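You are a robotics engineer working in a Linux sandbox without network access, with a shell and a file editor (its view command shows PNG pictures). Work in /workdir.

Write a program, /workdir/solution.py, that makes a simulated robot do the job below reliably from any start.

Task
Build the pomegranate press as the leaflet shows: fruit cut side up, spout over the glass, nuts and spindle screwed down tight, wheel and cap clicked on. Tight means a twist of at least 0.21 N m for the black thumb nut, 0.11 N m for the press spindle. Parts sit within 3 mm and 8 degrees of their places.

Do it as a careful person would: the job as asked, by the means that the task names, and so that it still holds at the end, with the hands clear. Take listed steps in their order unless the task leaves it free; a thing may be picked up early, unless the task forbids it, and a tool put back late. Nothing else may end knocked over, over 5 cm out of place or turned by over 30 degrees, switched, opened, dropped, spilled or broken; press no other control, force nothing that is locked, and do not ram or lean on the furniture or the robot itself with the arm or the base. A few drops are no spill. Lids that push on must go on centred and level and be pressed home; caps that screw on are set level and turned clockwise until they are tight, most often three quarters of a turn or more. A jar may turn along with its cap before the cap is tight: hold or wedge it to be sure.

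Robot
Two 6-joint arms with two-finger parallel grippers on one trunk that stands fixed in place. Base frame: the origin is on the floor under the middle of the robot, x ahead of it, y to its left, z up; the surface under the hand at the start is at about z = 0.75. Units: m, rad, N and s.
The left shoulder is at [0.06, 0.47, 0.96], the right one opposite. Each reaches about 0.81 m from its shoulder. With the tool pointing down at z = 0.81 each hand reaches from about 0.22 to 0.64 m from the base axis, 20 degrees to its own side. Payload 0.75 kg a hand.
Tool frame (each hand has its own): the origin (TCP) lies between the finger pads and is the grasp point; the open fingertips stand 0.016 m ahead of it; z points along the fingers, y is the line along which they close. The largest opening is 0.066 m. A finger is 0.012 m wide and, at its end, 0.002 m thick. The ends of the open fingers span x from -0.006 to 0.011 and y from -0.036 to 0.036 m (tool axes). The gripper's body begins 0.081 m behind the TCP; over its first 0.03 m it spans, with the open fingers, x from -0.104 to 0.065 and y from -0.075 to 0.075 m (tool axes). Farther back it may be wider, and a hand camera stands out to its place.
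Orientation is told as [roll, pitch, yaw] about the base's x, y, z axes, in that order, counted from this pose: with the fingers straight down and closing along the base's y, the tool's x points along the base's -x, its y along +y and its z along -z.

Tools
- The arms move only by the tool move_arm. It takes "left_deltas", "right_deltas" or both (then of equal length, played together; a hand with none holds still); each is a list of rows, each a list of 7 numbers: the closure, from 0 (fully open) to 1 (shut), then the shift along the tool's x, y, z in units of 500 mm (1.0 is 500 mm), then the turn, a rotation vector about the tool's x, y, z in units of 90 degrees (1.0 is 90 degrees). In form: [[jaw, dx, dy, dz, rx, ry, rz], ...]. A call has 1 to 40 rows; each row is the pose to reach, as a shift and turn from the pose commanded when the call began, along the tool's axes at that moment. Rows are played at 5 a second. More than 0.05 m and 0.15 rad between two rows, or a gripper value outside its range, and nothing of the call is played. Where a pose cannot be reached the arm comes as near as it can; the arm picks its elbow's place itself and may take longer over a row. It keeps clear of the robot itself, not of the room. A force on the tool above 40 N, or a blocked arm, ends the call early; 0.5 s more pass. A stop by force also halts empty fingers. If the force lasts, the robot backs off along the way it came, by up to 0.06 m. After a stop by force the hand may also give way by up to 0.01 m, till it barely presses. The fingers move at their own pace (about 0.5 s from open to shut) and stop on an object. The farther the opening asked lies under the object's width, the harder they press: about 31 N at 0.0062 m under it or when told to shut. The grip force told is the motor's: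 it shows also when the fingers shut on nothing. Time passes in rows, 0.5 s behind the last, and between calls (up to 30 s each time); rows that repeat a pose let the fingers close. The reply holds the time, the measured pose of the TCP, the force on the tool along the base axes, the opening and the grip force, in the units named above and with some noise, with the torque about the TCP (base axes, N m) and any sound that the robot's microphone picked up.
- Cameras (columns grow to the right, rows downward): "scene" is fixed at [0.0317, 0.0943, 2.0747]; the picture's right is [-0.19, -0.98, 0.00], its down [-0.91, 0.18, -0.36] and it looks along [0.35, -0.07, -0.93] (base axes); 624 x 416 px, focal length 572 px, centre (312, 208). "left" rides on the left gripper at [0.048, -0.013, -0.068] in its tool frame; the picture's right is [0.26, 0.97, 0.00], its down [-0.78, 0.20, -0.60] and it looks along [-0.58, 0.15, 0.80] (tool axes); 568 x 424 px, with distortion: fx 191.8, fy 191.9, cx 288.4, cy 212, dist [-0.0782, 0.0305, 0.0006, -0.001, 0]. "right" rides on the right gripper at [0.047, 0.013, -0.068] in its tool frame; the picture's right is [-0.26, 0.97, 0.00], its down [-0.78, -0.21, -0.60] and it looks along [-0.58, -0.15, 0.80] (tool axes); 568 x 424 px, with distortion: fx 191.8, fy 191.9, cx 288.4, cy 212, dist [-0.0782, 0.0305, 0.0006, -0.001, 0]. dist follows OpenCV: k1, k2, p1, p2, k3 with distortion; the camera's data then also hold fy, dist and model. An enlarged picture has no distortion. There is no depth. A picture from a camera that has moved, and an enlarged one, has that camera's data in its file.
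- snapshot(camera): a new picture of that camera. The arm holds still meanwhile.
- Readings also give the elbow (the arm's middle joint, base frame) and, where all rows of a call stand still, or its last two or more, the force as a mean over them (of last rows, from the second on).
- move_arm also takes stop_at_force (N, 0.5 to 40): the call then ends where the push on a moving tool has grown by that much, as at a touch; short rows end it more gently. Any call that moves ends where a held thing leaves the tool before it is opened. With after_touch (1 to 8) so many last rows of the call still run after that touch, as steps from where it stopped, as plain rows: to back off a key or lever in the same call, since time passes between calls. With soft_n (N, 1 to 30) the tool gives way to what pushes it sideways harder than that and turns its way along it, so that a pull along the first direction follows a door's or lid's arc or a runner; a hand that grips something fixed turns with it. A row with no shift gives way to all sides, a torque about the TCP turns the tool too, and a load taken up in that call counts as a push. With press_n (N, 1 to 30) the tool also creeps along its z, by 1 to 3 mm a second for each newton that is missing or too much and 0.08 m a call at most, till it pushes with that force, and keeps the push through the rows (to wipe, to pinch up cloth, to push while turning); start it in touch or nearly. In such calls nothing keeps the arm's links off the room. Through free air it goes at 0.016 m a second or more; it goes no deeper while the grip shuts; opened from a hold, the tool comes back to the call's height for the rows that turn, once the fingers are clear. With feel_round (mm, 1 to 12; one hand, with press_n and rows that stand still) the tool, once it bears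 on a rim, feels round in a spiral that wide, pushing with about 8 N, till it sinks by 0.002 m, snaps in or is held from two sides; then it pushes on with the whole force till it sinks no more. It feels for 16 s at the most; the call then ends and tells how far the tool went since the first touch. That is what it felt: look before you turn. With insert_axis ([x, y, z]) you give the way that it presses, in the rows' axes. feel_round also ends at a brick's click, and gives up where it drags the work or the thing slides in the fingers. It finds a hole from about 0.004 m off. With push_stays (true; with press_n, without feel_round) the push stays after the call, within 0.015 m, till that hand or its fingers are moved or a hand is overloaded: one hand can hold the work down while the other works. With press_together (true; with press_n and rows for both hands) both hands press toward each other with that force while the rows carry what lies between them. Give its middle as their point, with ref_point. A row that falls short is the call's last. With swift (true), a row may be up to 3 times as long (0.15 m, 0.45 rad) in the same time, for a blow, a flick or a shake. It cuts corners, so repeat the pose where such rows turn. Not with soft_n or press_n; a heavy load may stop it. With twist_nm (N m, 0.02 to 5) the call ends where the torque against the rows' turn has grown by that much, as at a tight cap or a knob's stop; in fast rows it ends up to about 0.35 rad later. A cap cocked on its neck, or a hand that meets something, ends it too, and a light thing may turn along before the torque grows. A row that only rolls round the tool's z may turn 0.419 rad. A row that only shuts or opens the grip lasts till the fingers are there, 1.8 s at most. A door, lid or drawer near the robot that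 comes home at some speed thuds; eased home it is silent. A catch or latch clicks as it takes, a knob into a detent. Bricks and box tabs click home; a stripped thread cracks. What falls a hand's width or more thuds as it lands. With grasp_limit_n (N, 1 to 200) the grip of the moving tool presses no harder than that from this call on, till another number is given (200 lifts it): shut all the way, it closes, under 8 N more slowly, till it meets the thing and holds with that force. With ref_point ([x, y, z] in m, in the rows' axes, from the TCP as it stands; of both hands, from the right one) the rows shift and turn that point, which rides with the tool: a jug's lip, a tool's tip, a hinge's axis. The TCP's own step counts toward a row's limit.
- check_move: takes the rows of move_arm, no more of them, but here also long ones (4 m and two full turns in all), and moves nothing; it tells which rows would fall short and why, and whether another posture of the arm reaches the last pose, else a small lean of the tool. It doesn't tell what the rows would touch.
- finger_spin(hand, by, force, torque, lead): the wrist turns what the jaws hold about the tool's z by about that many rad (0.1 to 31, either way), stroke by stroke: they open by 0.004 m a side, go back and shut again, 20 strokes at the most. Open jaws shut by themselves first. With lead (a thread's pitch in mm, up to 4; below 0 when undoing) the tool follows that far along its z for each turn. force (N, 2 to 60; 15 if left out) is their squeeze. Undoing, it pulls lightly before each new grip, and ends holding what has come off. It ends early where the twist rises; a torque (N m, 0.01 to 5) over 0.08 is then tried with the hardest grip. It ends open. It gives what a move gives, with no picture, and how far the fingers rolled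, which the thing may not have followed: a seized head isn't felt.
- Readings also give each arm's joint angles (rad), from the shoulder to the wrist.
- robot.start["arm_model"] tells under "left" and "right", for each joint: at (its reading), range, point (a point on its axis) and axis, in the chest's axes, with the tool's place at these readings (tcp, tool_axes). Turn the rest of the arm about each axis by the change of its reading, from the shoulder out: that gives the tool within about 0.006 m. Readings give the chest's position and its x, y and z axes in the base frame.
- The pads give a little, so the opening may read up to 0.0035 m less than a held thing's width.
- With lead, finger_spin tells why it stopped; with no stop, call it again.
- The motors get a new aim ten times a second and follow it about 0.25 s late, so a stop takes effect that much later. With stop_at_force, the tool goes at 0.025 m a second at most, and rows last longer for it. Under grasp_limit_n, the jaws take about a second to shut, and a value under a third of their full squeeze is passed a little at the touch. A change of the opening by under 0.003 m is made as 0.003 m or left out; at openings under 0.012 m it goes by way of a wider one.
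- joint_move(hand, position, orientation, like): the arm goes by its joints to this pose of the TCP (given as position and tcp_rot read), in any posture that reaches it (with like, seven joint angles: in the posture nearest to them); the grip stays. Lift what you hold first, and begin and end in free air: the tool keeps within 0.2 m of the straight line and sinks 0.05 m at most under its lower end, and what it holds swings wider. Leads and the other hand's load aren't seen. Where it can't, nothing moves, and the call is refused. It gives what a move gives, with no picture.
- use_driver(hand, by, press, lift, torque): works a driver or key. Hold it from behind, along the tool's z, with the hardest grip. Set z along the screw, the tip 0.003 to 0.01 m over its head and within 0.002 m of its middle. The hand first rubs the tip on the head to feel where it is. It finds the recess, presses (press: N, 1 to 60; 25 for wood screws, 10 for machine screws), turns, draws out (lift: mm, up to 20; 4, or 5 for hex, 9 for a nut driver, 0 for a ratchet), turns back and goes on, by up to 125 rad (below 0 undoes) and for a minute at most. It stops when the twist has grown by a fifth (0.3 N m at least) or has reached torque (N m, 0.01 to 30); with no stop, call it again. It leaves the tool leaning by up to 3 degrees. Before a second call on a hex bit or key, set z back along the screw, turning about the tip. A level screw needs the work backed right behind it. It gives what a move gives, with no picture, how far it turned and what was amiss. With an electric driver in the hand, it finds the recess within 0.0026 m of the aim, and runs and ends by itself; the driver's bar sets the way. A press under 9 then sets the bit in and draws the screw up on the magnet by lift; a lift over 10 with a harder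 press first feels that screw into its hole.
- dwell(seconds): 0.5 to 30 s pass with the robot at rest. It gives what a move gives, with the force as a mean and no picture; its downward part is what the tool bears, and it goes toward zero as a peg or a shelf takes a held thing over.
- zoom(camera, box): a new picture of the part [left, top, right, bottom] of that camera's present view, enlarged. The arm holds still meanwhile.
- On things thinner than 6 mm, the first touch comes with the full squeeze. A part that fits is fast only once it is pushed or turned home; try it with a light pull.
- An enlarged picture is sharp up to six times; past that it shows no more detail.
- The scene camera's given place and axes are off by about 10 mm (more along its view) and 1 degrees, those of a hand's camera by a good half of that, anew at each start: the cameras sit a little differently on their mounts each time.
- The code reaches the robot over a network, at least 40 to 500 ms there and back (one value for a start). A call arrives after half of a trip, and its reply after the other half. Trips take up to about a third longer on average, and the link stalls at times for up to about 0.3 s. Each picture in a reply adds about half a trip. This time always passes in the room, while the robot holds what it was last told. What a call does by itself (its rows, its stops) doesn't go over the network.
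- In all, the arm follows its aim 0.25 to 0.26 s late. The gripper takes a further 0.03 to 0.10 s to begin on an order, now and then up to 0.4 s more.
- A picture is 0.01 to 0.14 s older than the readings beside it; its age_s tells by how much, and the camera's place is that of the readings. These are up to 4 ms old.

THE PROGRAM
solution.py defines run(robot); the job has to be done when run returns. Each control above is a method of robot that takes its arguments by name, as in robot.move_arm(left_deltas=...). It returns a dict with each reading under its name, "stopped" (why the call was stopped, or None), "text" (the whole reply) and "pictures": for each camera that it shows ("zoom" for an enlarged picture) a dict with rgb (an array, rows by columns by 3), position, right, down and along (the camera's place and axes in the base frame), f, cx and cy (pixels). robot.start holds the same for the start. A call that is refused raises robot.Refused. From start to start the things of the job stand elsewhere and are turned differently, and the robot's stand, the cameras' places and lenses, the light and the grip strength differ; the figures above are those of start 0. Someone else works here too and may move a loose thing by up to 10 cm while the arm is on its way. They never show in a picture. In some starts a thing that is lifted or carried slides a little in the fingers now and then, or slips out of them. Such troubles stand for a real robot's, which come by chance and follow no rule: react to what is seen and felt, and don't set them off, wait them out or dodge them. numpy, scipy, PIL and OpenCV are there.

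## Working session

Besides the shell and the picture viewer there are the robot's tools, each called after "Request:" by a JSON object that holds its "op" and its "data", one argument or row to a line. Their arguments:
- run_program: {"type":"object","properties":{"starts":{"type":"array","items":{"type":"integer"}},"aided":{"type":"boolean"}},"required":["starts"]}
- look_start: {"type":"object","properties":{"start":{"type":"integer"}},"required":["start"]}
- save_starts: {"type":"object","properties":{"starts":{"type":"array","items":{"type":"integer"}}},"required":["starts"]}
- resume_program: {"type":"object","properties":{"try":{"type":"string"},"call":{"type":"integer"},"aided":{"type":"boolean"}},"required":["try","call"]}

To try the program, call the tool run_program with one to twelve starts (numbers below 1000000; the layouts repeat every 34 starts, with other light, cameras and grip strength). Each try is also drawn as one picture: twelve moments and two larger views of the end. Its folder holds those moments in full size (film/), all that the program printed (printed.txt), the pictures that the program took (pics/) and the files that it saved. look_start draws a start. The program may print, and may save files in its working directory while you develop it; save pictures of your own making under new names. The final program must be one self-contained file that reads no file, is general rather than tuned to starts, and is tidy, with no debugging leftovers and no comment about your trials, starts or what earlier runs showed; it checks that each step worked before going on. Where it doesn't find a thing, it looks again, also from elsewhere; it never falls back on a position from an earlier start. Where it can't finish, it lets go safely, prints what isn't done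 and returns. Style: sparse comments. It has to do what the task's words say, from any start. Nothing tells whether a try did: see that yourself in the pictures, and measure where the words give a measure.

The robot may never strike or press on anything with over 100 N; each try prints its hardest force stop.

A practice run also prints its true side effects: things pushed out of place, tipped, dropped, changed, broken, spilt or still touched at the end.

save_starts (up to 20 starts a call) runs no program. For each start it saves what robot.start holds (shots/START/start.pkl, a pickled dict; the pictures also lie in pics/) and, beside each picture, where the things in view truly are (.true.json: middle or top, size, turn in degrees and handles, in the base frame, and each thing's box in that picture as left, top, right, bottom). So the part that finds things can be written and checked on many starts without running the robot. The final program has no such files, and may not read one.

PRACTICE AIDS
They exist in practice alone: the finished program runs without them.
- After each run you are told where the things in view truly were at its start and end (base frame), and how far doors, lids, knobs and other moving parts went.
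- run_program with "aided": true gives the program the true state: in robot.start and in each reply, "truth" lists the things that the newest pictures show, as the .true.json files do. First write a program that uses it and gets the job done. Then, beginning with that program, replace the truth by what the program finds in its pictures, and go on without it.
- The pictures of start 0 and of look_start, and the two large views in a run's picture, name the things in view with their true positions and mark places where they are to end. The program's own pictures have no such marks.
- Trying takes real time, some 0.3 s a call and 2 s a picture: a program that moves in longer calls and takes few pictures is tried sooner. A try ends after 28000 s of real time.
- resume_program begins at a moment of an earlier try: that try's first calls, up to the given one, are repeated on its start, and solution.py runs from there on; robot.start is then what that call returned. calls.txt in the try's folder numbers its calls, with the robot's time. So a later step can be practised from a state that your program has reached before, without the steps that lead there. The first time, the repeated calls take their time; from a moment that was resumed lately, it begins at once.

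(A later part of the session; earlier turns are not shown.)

View /tmp/m.png

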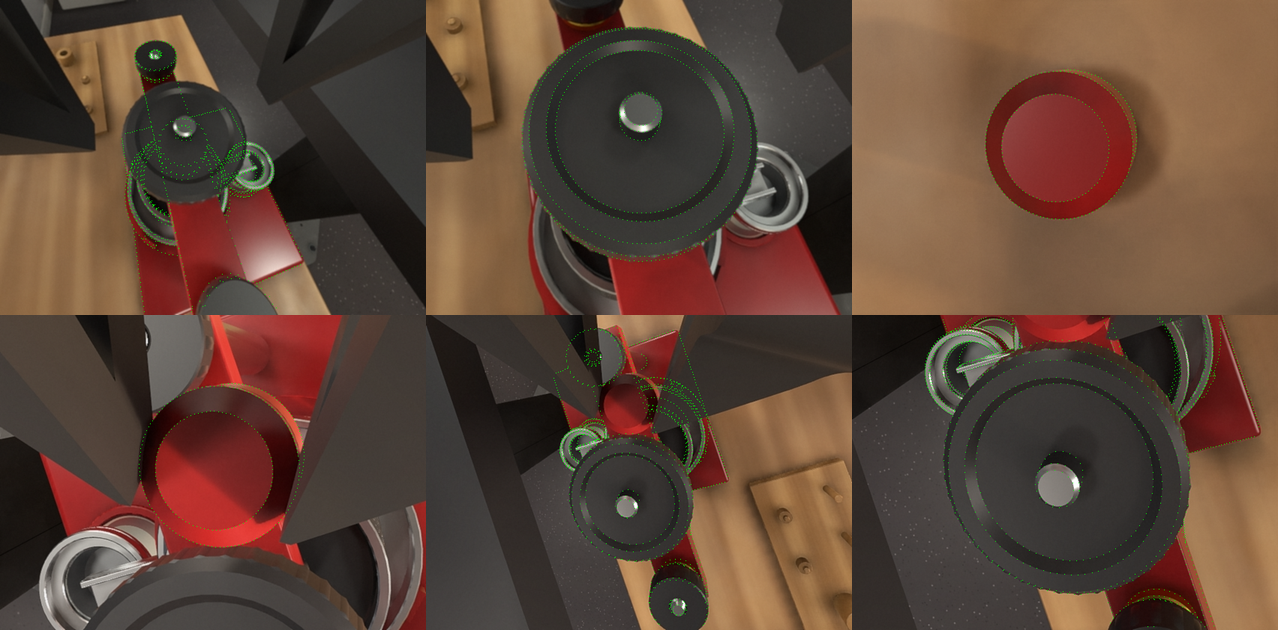

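```bash
cd /workdir && wc -l src/*.py && cat src/a_geom.py src/b_shapes.py src/c_models.py
```

```text
   132 src/a_geom.py
   119 src/b_shapes.py
   173 src/c_models.py
   222 src/d_vision.py
   373 src/e_arm.py
   187 src/f_plan.py
   279 src/g_survey.py
   230 src/h_cell.py
   216 src/i_skills.py
   146 src/j1_drag.py
   145 src/j2_fit.py
    63 src/j3_screw.py
   165 src/k_job.py
  2450 total
"""Builds the pomegranate press with two arms, guided by the scene camera and the hand cameras."""
import functools
import itertools
import math

import cv2
import numpy as np
from scipy.ndimage import maximum_filter
from scipy.spatial import ConvexHull
from scipy.spatial.transform import Rotation

MM = 0.001
DEG = math.pi / 180
TABLE = 0.75
UP = np.array([0.0, 0.0, 1.0])
HANDS = ("left", "right")


class Trouble(Exception):
    """A step did not work out."""


# ---------------------------------------------------------------- poses

def rot(v):
    return cv2.Rodrigues(np.array(v, float))[0]


def rotvec(R):
    return Rotation.from_matrix(R).as_rotvec()


def rx(a):
    c, s = math.cos(a), math.sin(a)
    return np.array([[1, 0, 0], [0, c, -s], [0, s, c]])


def ry(a):
    c, s = math.cos(a), math.sin(a)
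    return np.array([[c, 0, s], [0, 1, 0], [-s, 0, c]])


def rz(a):
    c, s = math.cos(a), math.sin(a)
    return np.array([[c, -s, 0], [s, c, 0], [0, 0, 1]])


def frame(p=(0, 0, 0), R=None):
    T = np.eye(4)
    T[:3, 3] = p
    if R is not None:
        T[:3, :3] = R
    return T


def inv(T):
    return frame(-T[:3, :3].T @ T[:3, 3], T[:3, :3].T)


def apply(T, points):
    return np.asarray(points) @ T[:3, :3].T + T[:3, 3]


def shifted(T, d):
    return frame(T[:3, 3] + d, T[:3, :3])


def raised(T, height):
    return shifted(T, UP * height)


def nudged(T, d):
    """T shifted by d[:3] and turned about its own origin by d[3:], both in outer axes."""
    return frame(T[:3, 3] + d[:3], rot(d[3:]) @ T[:3, :3])


def offset(A, B):
    return np.r_[B[:3, 3] - A[:3, 3], rotvec(B[:3, :3] @ A[:3, :3].T)]


def norm(v):
    return np.linalg.norm(v, axis=-1)


def unit(v):
    return v / np.maximum(norm(v), 1e-12)[..., None]


def wrap(a):
    return (a + math.pi) % math.tau - math.pi


def yaw_of(T):
    return math.atan2(T[1, 0] - T[0, 1], T[0, 0] + T[1, 1])


def tilt_of(T):
    return math.acos(min(1.0, max(-1.0, T[2, 2])))


def lies(T):
    return tilt_of(T) > 25 * DEG


def level(T, height=TABLE):
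    return frame((*T[:2, 3], height), rz(yaw_of(T)))


def heading(a):
    return np.array([math.cos(a), math.sin(a), 0.0])


def skew(v):
    return np.array([[0, -v[2], v[1]], [v[2], 0, -v[0]], [-v[1], v[0], 0]])


def lever(source, target):
    """Takes a small motion told at the point `source` to the same motion told at `target`."""
    M = np.eye(6)
    M[:3, 3:] = -skew(target - source)
    return M


def spread(shift, turn, R=None):
    """Square root of a pose's covariance, from standard deviations in mm and degrees along R's axes."""
    L = np.diag(np.r_[np.ones(3) * shift * MM, np.ones(3) * turn * DEG])
    return L if R is None else np.kron(np.eye(2), R) @ L


def root(covariance):
    values, vectors = np.linalg.eigh(covariance)
    return vectors * np.sqrt(np.maximum(values, 0))


# ---------------------------------------------------------------- solids

class Lathe:
    """A turned solid. The profile lists (radius, height) in mm, from the bottom round the outside to the top."""

    def __init__(self, profile, at=(0, 0, 0), R=None, faint=(), rough=()):
        self.profile = np.array(profile, float) * MM
        self.T = frame(np.array(at) * MM, R)
        self.rims = [v for i, v in enumerate(self.profile) if v[0] > 0 and i not in faint]
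        pairs = list(zip(self.profile, np.roll(self.profile, -1, 0)))
        self.flanks = [(a, b) for i, (a, b) in enumerate(pairs) if b[1] - a[1] > 1.4 * MM and i not in rough]
        self.flats = np.array([(a[1], *sorted((a[0], b[0]))) for a, b in pairs if a[1] == b[1]]).reshape(-1, 3)
        self.cones = np.array([(*a, *(b - a)) for a, b in pairs if a[1] != b[1] and a[0] + b[0] > 0])
        radius, low, high = self.profile[:, 0].max(), self.profile[:, 1].min(), self.profile[:, 1].max()
        self.corners = apply(self.T, list(itertools.product((-radius, radius), (-radius, radius), (low, high))))

    def edges(self, eye, step):
        eye = apply(inv(self.T), eye)
        points, tangents = [np.zeros((0, 3))], [np.zeros((0, 3))]
        for r, z in self.rims:
            a = np.linspace(0, math.tau, max(12, int(math.tau * r / step)), endpoint=False)
            points.append(np.c_[r * np.cos(a), r * np.sin(a), np.full(len(a), z)])
            tangents.append(np.c_[-np.sin(a), np.cos(a), 0 * a])
        for (r0, z0), (r1, z1) in self.flanks:
            c = (r0 + (r1 - r0) * (eye[2] - z0) / (z1 - z0)) / max(math.hypot(eye[0], eye[1]), 1e-9)
            for side in (-1, 1) if abs(c) < 0.9 else ():
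                out = heading(math.atan2(eye[1], eye[0]) + side * math.acos(c))
                line = line_samples(out * (r0 + 3e-5) + UP * z0, out * (r1 + 3e-5) + UP * z1, step)
                points.append(line[0])
                tangents.append(line[1])
        return apply(self.T, np.vstack(points)), np.vstack(tangents) @ self.T[:3, :3].T

    def hides(self, points, eye):
        P = apply(inv(self.T), points)
        D = apply(inv(self.T), eye) - P
        start = (0.5 * MM / norm(D))[:, None]
        px, py, pz, dx, dy, dz = (v[:, None] for v in (*P.T, *D.T))
        with np.errstate(divide="ignore", invalid="ignore"):
            t = (self.flats[:, 0] - pz) / dz
            r = np.hypot(px + t * dx, py + t * dy)
            hidden = ((t > start) & (t < 1) & (r > self.flats[:, 1]) & (r < self.flats[:, 2])).any(1)
            r0, z0, run, rise = self.cones.T
            k0, k1 = r0 + run / rise * (pz - z0), run / rise * dz
            a, b, c = dx * dx + dy * dy - k1 * k1, px * dx + py * dy - k0 * k1, px * px + py * py - k0 * k0
            width = np.sqrt(b * b - a * c)
            for t in ((-b - width) / a, (-b + width) / a):
                along = (pz + t * dz - z0) / rise
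                hidden |= ((t > start) & (t < 1) & (along > 0) & (along < 1)).any(1)
        return hidden


class Hull:
    """A convex solid, given by its corners in mm."""

    def __init__(self, corners, sharp=True):
        self.corners = np.array(corners, float) * MM
        hull = ConvexHull(self.corners)
        self.planes = np.unique(hull.equations.round(7), axis=0)
        creases = [tuple(np.intersect1d(hull.simplices[i], hull.simplices[j]))
                   for i, neighbours in enumerate(hull.neighbors) for j in neighbours
                   if sharp and hull.equations[i, :3] @ hull.equations[j, :3] < 0.9]
        self.lines = [self.corners[list(pair)] for pair in sorted(set(creases))]

    def edges(self, eye, step):
        lines = [(np.zeros((0, 3)), np.zeros((0, 3)))] + [line_samples(a, b, step) for a, b in self.lines]
        return np.vstack([p for p, _ in lines]), np.vstack([t for _, t in lines])

    def hides(self, points, eye):
        depth = points @ self.planes[:, :3].T + self.planes[:, 3] + 0.05 * MM
        rate = (eye - points) @ self.planes[:, :3].T
        t = -depth / np.where(rate == 0, 1e-12, rate)
        return np.where(rate < 0, t, 0).max(1, initial=0) < np.where(rate >= 0, t, 1).min(1, initial=1)


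def line_samples(a, b, step):
    n = max(1, int(norm(b - a) / step))
    return a + (np.arange(n)[:, None] + 0.5) / n * (b - a), np.tile(unit(b - a), (n, 1))


def box(x, y, z, R=None, sharp=True):
    corners = np.array(list(itertools.product(x, y, z)), float)
    return Hull(corners if R is None else corners @ R.T, sharp)


class Shape:
    def __init__(self, *solids, clear=False):
        self.solids, self.clear = solids, clear
        self.corners = np.vstack([s.corners for s in solids])
        self.middle = (self.corners.min(0) + self.corners.max(0)) / 2
        self.reach = norm(self.corners - self.middle).max()

    def edges(self, eye, step):
        parts = [s.edges(eye, step) for s in self.solids]
        return np.vstack([p for p, _ in parts]), np.vstack([t for _, t in parts])

    def hides(self, points, eye):
        hidden = np.zeros(len(points), bool)
        rays = points - eye
        nearest = np.clip(rays @ (self.middle - eye) / (rays * rays).sum(1), 0, 1)
        close = np.flatnonzero(norm(eye + rays * nearest[:, None] - self.middle) < self.reach)
        for solid in self.solids if len(close) and not self.clear else ():
            hidden[close] |= solid.hides(points[close], eye)
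        return hidden


class Posed:
    """A shape set at a pose, as one solid of a larger shape."""

    def __init__(self, shape, T):
        self.shape, self.T, self.corners = shape, T, apply(T, shape.corners)

    def edges(self, eye, step):
        points, tangents = self.shape.edges(apply(inv(self.T), eye), step)
        return apply(self.T, points), tangents @ self.T[:3, :3].T

    def hides(self, points, eye):
        return self.shape.hides(apply(inv(self.T), points), apply(inv(self.T), eye))


# ---------------------------------------------------------------- the things

def rounded_plate(x, y, z, fillet):
    levels = ((0, fillet), (0.3 * fillet, 0.3 * fillet), (fillet, 0))
    solids = [Hull([corner for a, b in levels for corner in itertools.product(
        (x[0] + a, x[1] - a), (y[0] + a, y[1] - a), (z[0] + b, z[1] - b))], sharp=False)]
    for (low, high), across, axis in ((x, y, 0), (y, x, 1)):
        profile = [(0, low + fillet), (fillet, low + fillet), (fillet, high - fillet), (0, high - fillet)]
        for side, level in itertools.product((across[0] + fillet, across[1] - fillet), (z[0] + fillet, z[1] - fillet)):
            at, R = ((0, side, level), ry(90 * DEG)) if axis == 0 else ((side, 0, level), rx(-90 * DEG))
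            solids.append(Lathe(profile, at, R, faint=range(4)))
    return solids


@functools.lru_cache(64)
def fingers(opening, pad=0.0):
    """Both fingers in the tool's frame; with a pad they are enlarged, to mask what they hide."""
    half, solids = opening / MM / 2, []
    for side in (-1, 1):
        tip = [(x, side * (half + y), 15.5 + pad) for x in (-1.6 - pad, 8.4 + pad) for y in (-pad, 1.8 + pad)]
        foot = [(x, side * (half + y), -40) for x in (-22 - pad, 18.9 + pad) for y in (5.5 - pad, 26.4 + pad)]
        solids.append(Hull(tip + foot))
        solids.append(box((-30, 27), (side * (half + 5), side * (half + 28)), (-62, -40), sharp=False))
    return Shape(*solids)


ROD_X, RING_Y = 72.1, -83.4
TAB = np.array([(x, y, z) for x, z in ((46.8, 72), (51.6, 72), (51.6, 79), (49.6, 79), (46.8, 76)) for y in (-6, 6)])
BASE = Shape(
    *rounded_plate((-94.9, 94.9), (-112.8, 55.4), (3.2, 15.8), 3.9),
    Lathe([(0, 15.8), (35.9, 15.8), (27.9, 23.9), (27.9, 66), (52, 66), (52, 72), (0, 72)]),
    Lathe([(21.3, 15.8), (24.8, 15.8), (24.8, 19.9), (21.3, 19.9)], (0, RING_Y, 0)),
    *[Lathe([(0, 15.8), (3.9, 15.8), (3.9, 191), (2.8, 192.2), (0, 192.2)], (x, 0, 0)) for x in (-ROD_X, ROD_X)],
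    *[Hull(TAB @ rz(a * DEG).T) for a in (45, 135, 225, 315)])
RACK = Shape(box((-99.7, 99.7), (-51.8, 51.8), (0, 9.8)),
             Lathe([(6.8, 10), (13, 10), (13, 33.4), (12.4, 34), (6.8, 34)], (55.3, 0.4, 0), faint=(0,)))
RACK_SEATS = {"washer": [(-60, -28, 18), (0, -28, 18)], "column": [(-75, 25.5, 10), (-20, 25.5, 10)]}
HOLDER = (55.3, 0.4, 10)


def post(radius, low, high, x=0.0, y=0.0, wall=0.0):
    """An obstacle is a row of: middle, half sizes, corner radius, wall (0 if solid), bottom and top."""
    return np.array([x, y, 0, 0, radius, wall, low, high]) * MM


def block(x, y, low, high):
    return np.array([np.mean(x), np.mean(y), (x[1] - x[0]) / 2, (y[1] - y[0]) / 2, 0, 0, low, high]) * MM


class Kind:
    """What a thing looks like, the room it takes and where it is gripped; lengths in mm.

    It is gripped `width` wide at the height `at`, on its axis or, by a wall, `aside` from it.
    `symmetry` is the turn after which it looks the same, 0 for a round thing; `marks` show how it is turned.
    """

    def __init__(self, shape, room, width=0, at=0, aside=0, spare=9, force=200, symmetry=0, marks=()):
        self.shape, self.room, self.force, self.symmetry = shape, np.array(room), force, symmetry
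        self.marks = np.reshape(marks, (-1, 3)) * MM
        self.width, self.at, self.aside = width * MM, at * MM, aside * MM
        self.open, self.ajar = min(width + 2 * spare, 66) * MM, min(width + (5 if width > 50 else 9), 66) * MM
        self.top = self.room[:, 7].max()
        self.radius = (norm(np.abs(self.room[:, :2]) + self.room[:, 2:4]) + self.room[:, 4]).max()
        ring = np.array([heading(a) for a in np.arange(12) * math.tau / 12])[:, :2]
        self.skins = []
        for x, y, hx, hy, r, _, low, high in self.room:
            plan = [(u, v) for u in np.linspace(-hx, hx, 2 + int(hx * 150)) for v in np.linspace(-hy, hy, 2 + int(hy * 150))]
            levels = np.linspace(low, high, 2 + int((high - low) * 60))
            self.skins.append(np.array([(x + u, y + v, z) for z in levels for u, v in (ring * r if r else plan)]))
        self.skin = np.vstack(self.skins)


def turned(profile, clear=False, **options):
    return Shape(Lathe(profile, **options), clear=clear)


KINDS = {
    "base": Kind(BASE, [block((-95, 95), (-113, 56), 0, 16), post(52, 16, 72), post(25, 16, 20, y=RING_Y),
                        post(5, 16, 192, -ROD_X), post(5, 16, 192, ROD_X),
                        *[post(6, 72, 79, x, y) for x in (-35, 35) for y in (-35, 35)]], symmetry=math.tau),
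    "rack": Kind(RACK, [block((-100, 100), (-52, 52), 0, 10), post(13, 10, 34, 55.3),
                        *[post(5, 10, 21, x, y) for x, y, _ in RACK_SEATS["washer"]],
                        *[post(4, 10, 50, x, y) for x, y, _ in RACK_SEATS["column"]]], symmetry=math.tau),
    "glass": Kind(turned([(0, 0), (20, 0), (19.85, 41.3), (19, 42), (18.2, 41.3), (17, 7.3), (0, 7.3)], clear=True),
                  [post(20, 0, 42)], 40, 31, force=15),
    "strainer": Kind(turned([(0, 0), (14, 0), (16.5, 12), (24.5, 12), (24.5, 15.3), (24.6, 21.4), (24, 22), (22, 22),
                             (21.4, 21.5), (21.4, 17), (16.7, 16), (16.2, 15.3), (15.6, 13.1), (13.1, 0.5), (0, 0.5)],
                            faint=(1, 2, 9), rough=(1,)),
                     [post(16.5, 0, 12), post(24.6, 12, 22)], 49, 18, force=20),
    "pan": Kind(Shape(Lathe([(0, 0), (45.5, 0), (46, 2.5), (46, 19.4), (45.5, 20), (43.6, 20), (43.1, 19.4), (43.1, 4),
                             (4.1, 4), (4.1, 8.6), (2.4, 10.1), (0, 10.1)], faint=(1, 7)),
                      box((-7.85, -5.6), (-80, -45.5), (4.7, 12)), box((5.6, 7.85), (-80, -45.5), (4.7, 12)),
                      box((-7.85, 7.85), (-80, -45.5), (3.1, 4.7))),
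                [post(46, 0, 4), post(46, 0, 20, wall=3), post(4, 4, 10), block((-8, 8), (-80, -46), 3, 12)],
                3, 12, aside=44.5, spare=7, symmetry=math.tau, marks=[(0, -60, 12), (0, -80, 8)]),
    "disc": Kind(turned([(5, 0), (29, 0.5), (29, 8.5), (28.5, 9), (5.5, 9), (5, 8.5)]), [post(29, 0, 9)], 58, 7.5),
    "fruit": Kind(turned([(0, 0), (14, 0), (21, 4.2), (25.8, 10.7), (28, 18), (28.1, 26.2), (0, 26.2)], faint=(1, 2, 3, 4)),
                  [post(22, 0, 8), post(28, 8, 27)], 56, 22, force=6),
    "basket": Kind(turned([(30.5, 0.3), (34, 0.4), (34, 49.4), (33.45, 50), (31, 50), (30.5, 49.4)]),
                   [post(34, 0, 50, wall=3.5)], 3.5, 44, aside=32.25, spare=7),
    "plate": Kind(turned([(0, 0), (29, 0.2), (29, 4.9), (28.1, 6), (9, 6), (9, 29.1), (8, 30), (0, 30)]),
                  [post(29, 0, 6), post(9, 6, 30)], 18, 20),
    "column": Kind(turned([(4.4, 0), (9.5, 0.5), (9.5, 139.3), (8.9, 140), (5.1, 140), (4.35, 139.2)], faint=(0,)),
                   [post(9.5, 0, 140)], 19, 120),
    "crossbar": Kind(Shape(box((-88, 88), (-13.85, 13.85), (0.2, 13.8)),
                           *[Lathe([(0, 13.8), (4.6, 13.8), (4.6, 13.81), (0, 13.81)], (x, 0, 0), faint=(1,)) for x in (-ROD_X, ROD_X)],
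                           Lathe([(6.45, 13.8), (13, 13.8), (13, 25.4), (12.4, 26), (7.05, 26), (6.45, 25.4)], faint=(0,))),
                     [block((-88, 88), (-14, 14), 0, 14), post(13, 14, 26)], 26, 21.5, symmetry=math.pi,
                     marks=[(-ROD_X - 8, 0, 14), (ROD_X + 8, 0, 14)]),
    "washer": Kind(turned([(4.55, 0), (12, 0.45), (12, 3.4), (11.5, 4), (5.1, 4), (4.55, 3.4)], faint=(0,)),
                   [post(12, 0, 4)], 24, 4.5, spare=6),
    "nut": Kind(turned([(4.3, 0), (9, 0), (9, 5.3), (16, 5.3), (16, 15.4), (15.4, 16), (4.9, 16), (4.3, 15.4)], faint=(0, 2)),
                [post(9, 0, 5), post(16.3, 5, 16)], 32, 11),
    "spindle": Kind(turned([(0, 0), (3.8, 0), (5.4, 3), (5.4, 38), (12.3, 38), (13, 38.7), (13, 53.3), (12.3, 54),
                            (4, 54), (4, 64), (3, 65), (0, 65)], faint=(2, 3, 4, 8)),
                    [post(6, 0, 38), post(13, 38, 54), post(4, 54, 65)], 26, 46),
    "wheel": Kind(turned([(0, 0), (9, 0), (9, 5), (29.1, 5), (29.1, 12.9), (27.1, 15), (23, 15), (21, 13), (5, 13), (5, 18.8),
                          (4, 20), (0, 20)], faint=(1, 2)),
                  [post(9, 0, 5), post(29.2, 5, 15), post(5, 15, 20)], 58, 10.5),
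    "cap": Kind(turned([(0, 0), (10.1, 0.3), (10.2, 11.5), (7.25, 14.5), (0, 14.5)]), [post(10.3, 0, 15)], 20, 8),
}
LOADED_RACK = Shape(*RACK.solids, *[Lathe(KINDS[name].shape.solids[0].profile / MM, at, faint=(0,))
                                    for name, seats in RACK_SEATS.items() for at in seats])


class Thing:
    """A thing whose pose is kept in the room's frame or in that of its parent: another thing or an arm."""

    def __init__(self, name, T=None):
        self.name, self.kind, self.pose = name, KINDS[name], T
        self.parent = self.seat = None

    @property
    def T(self):
        return self.pose if self.parent is None else self.parent.T @ self.pose

    @T.setter
    def T(self, T):
        self.pose = T if self.parent is None else inv(self.parent.T) @ T

    @property
    def holder(self):
        return None if self.parent is None or isinstance(self.parent, Thing) else self.parent

    def mount(self, parent, pose=None):
        T = self.T
        self.parent, self.pose = parent, pose
        if pose is None:
            self.T = T

    def askew(self):
        """By how much a thing that is not round is turned on its parent."""
        return math.remainder(yaw_of(self.pose), self.kind.symmetry) if self.kind.symmetry else 0.0

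    def lose(self, why="is not where it was"):
        self.pose = self.parent = None
        raise Trouble(f"the {self.name} {why}")

    def obstacles(self, T=None):
        """The thing's obstacle rows in the room, each followed by the cosine and sine of its turn."""
        T, rows = self.T if T is None else T, []
        for x, y, hx, hy, r, wall, low, high in self.kind.room:
            ends, yaw = apply(T, [(x, y, low), (x, y, high)]), yaw_of(T)
            if tilt_of(T) > 8 * DEG:
                run = ends[1] - ends[0]
                girth = r + math.hypot(hx, hy)
                slope = girth * math.sin(tilt_of(T))
                hx, hy, r, wall, yaw = norm(run[:2]) / 2 + girth * abs(T[2, 2]), girth, 0, 0, math.atan2(run[1], run[0])
                ends[:, 2] = ends[:, 2].min() - slope, ends[:, 2].max() + slope
            rows.append([*ends.mean(0)[:2], hx, hy, r, wall, *ends[:, 2], math.cos(yaw), math.sin(yaw)])
        return np.array(rows)
```

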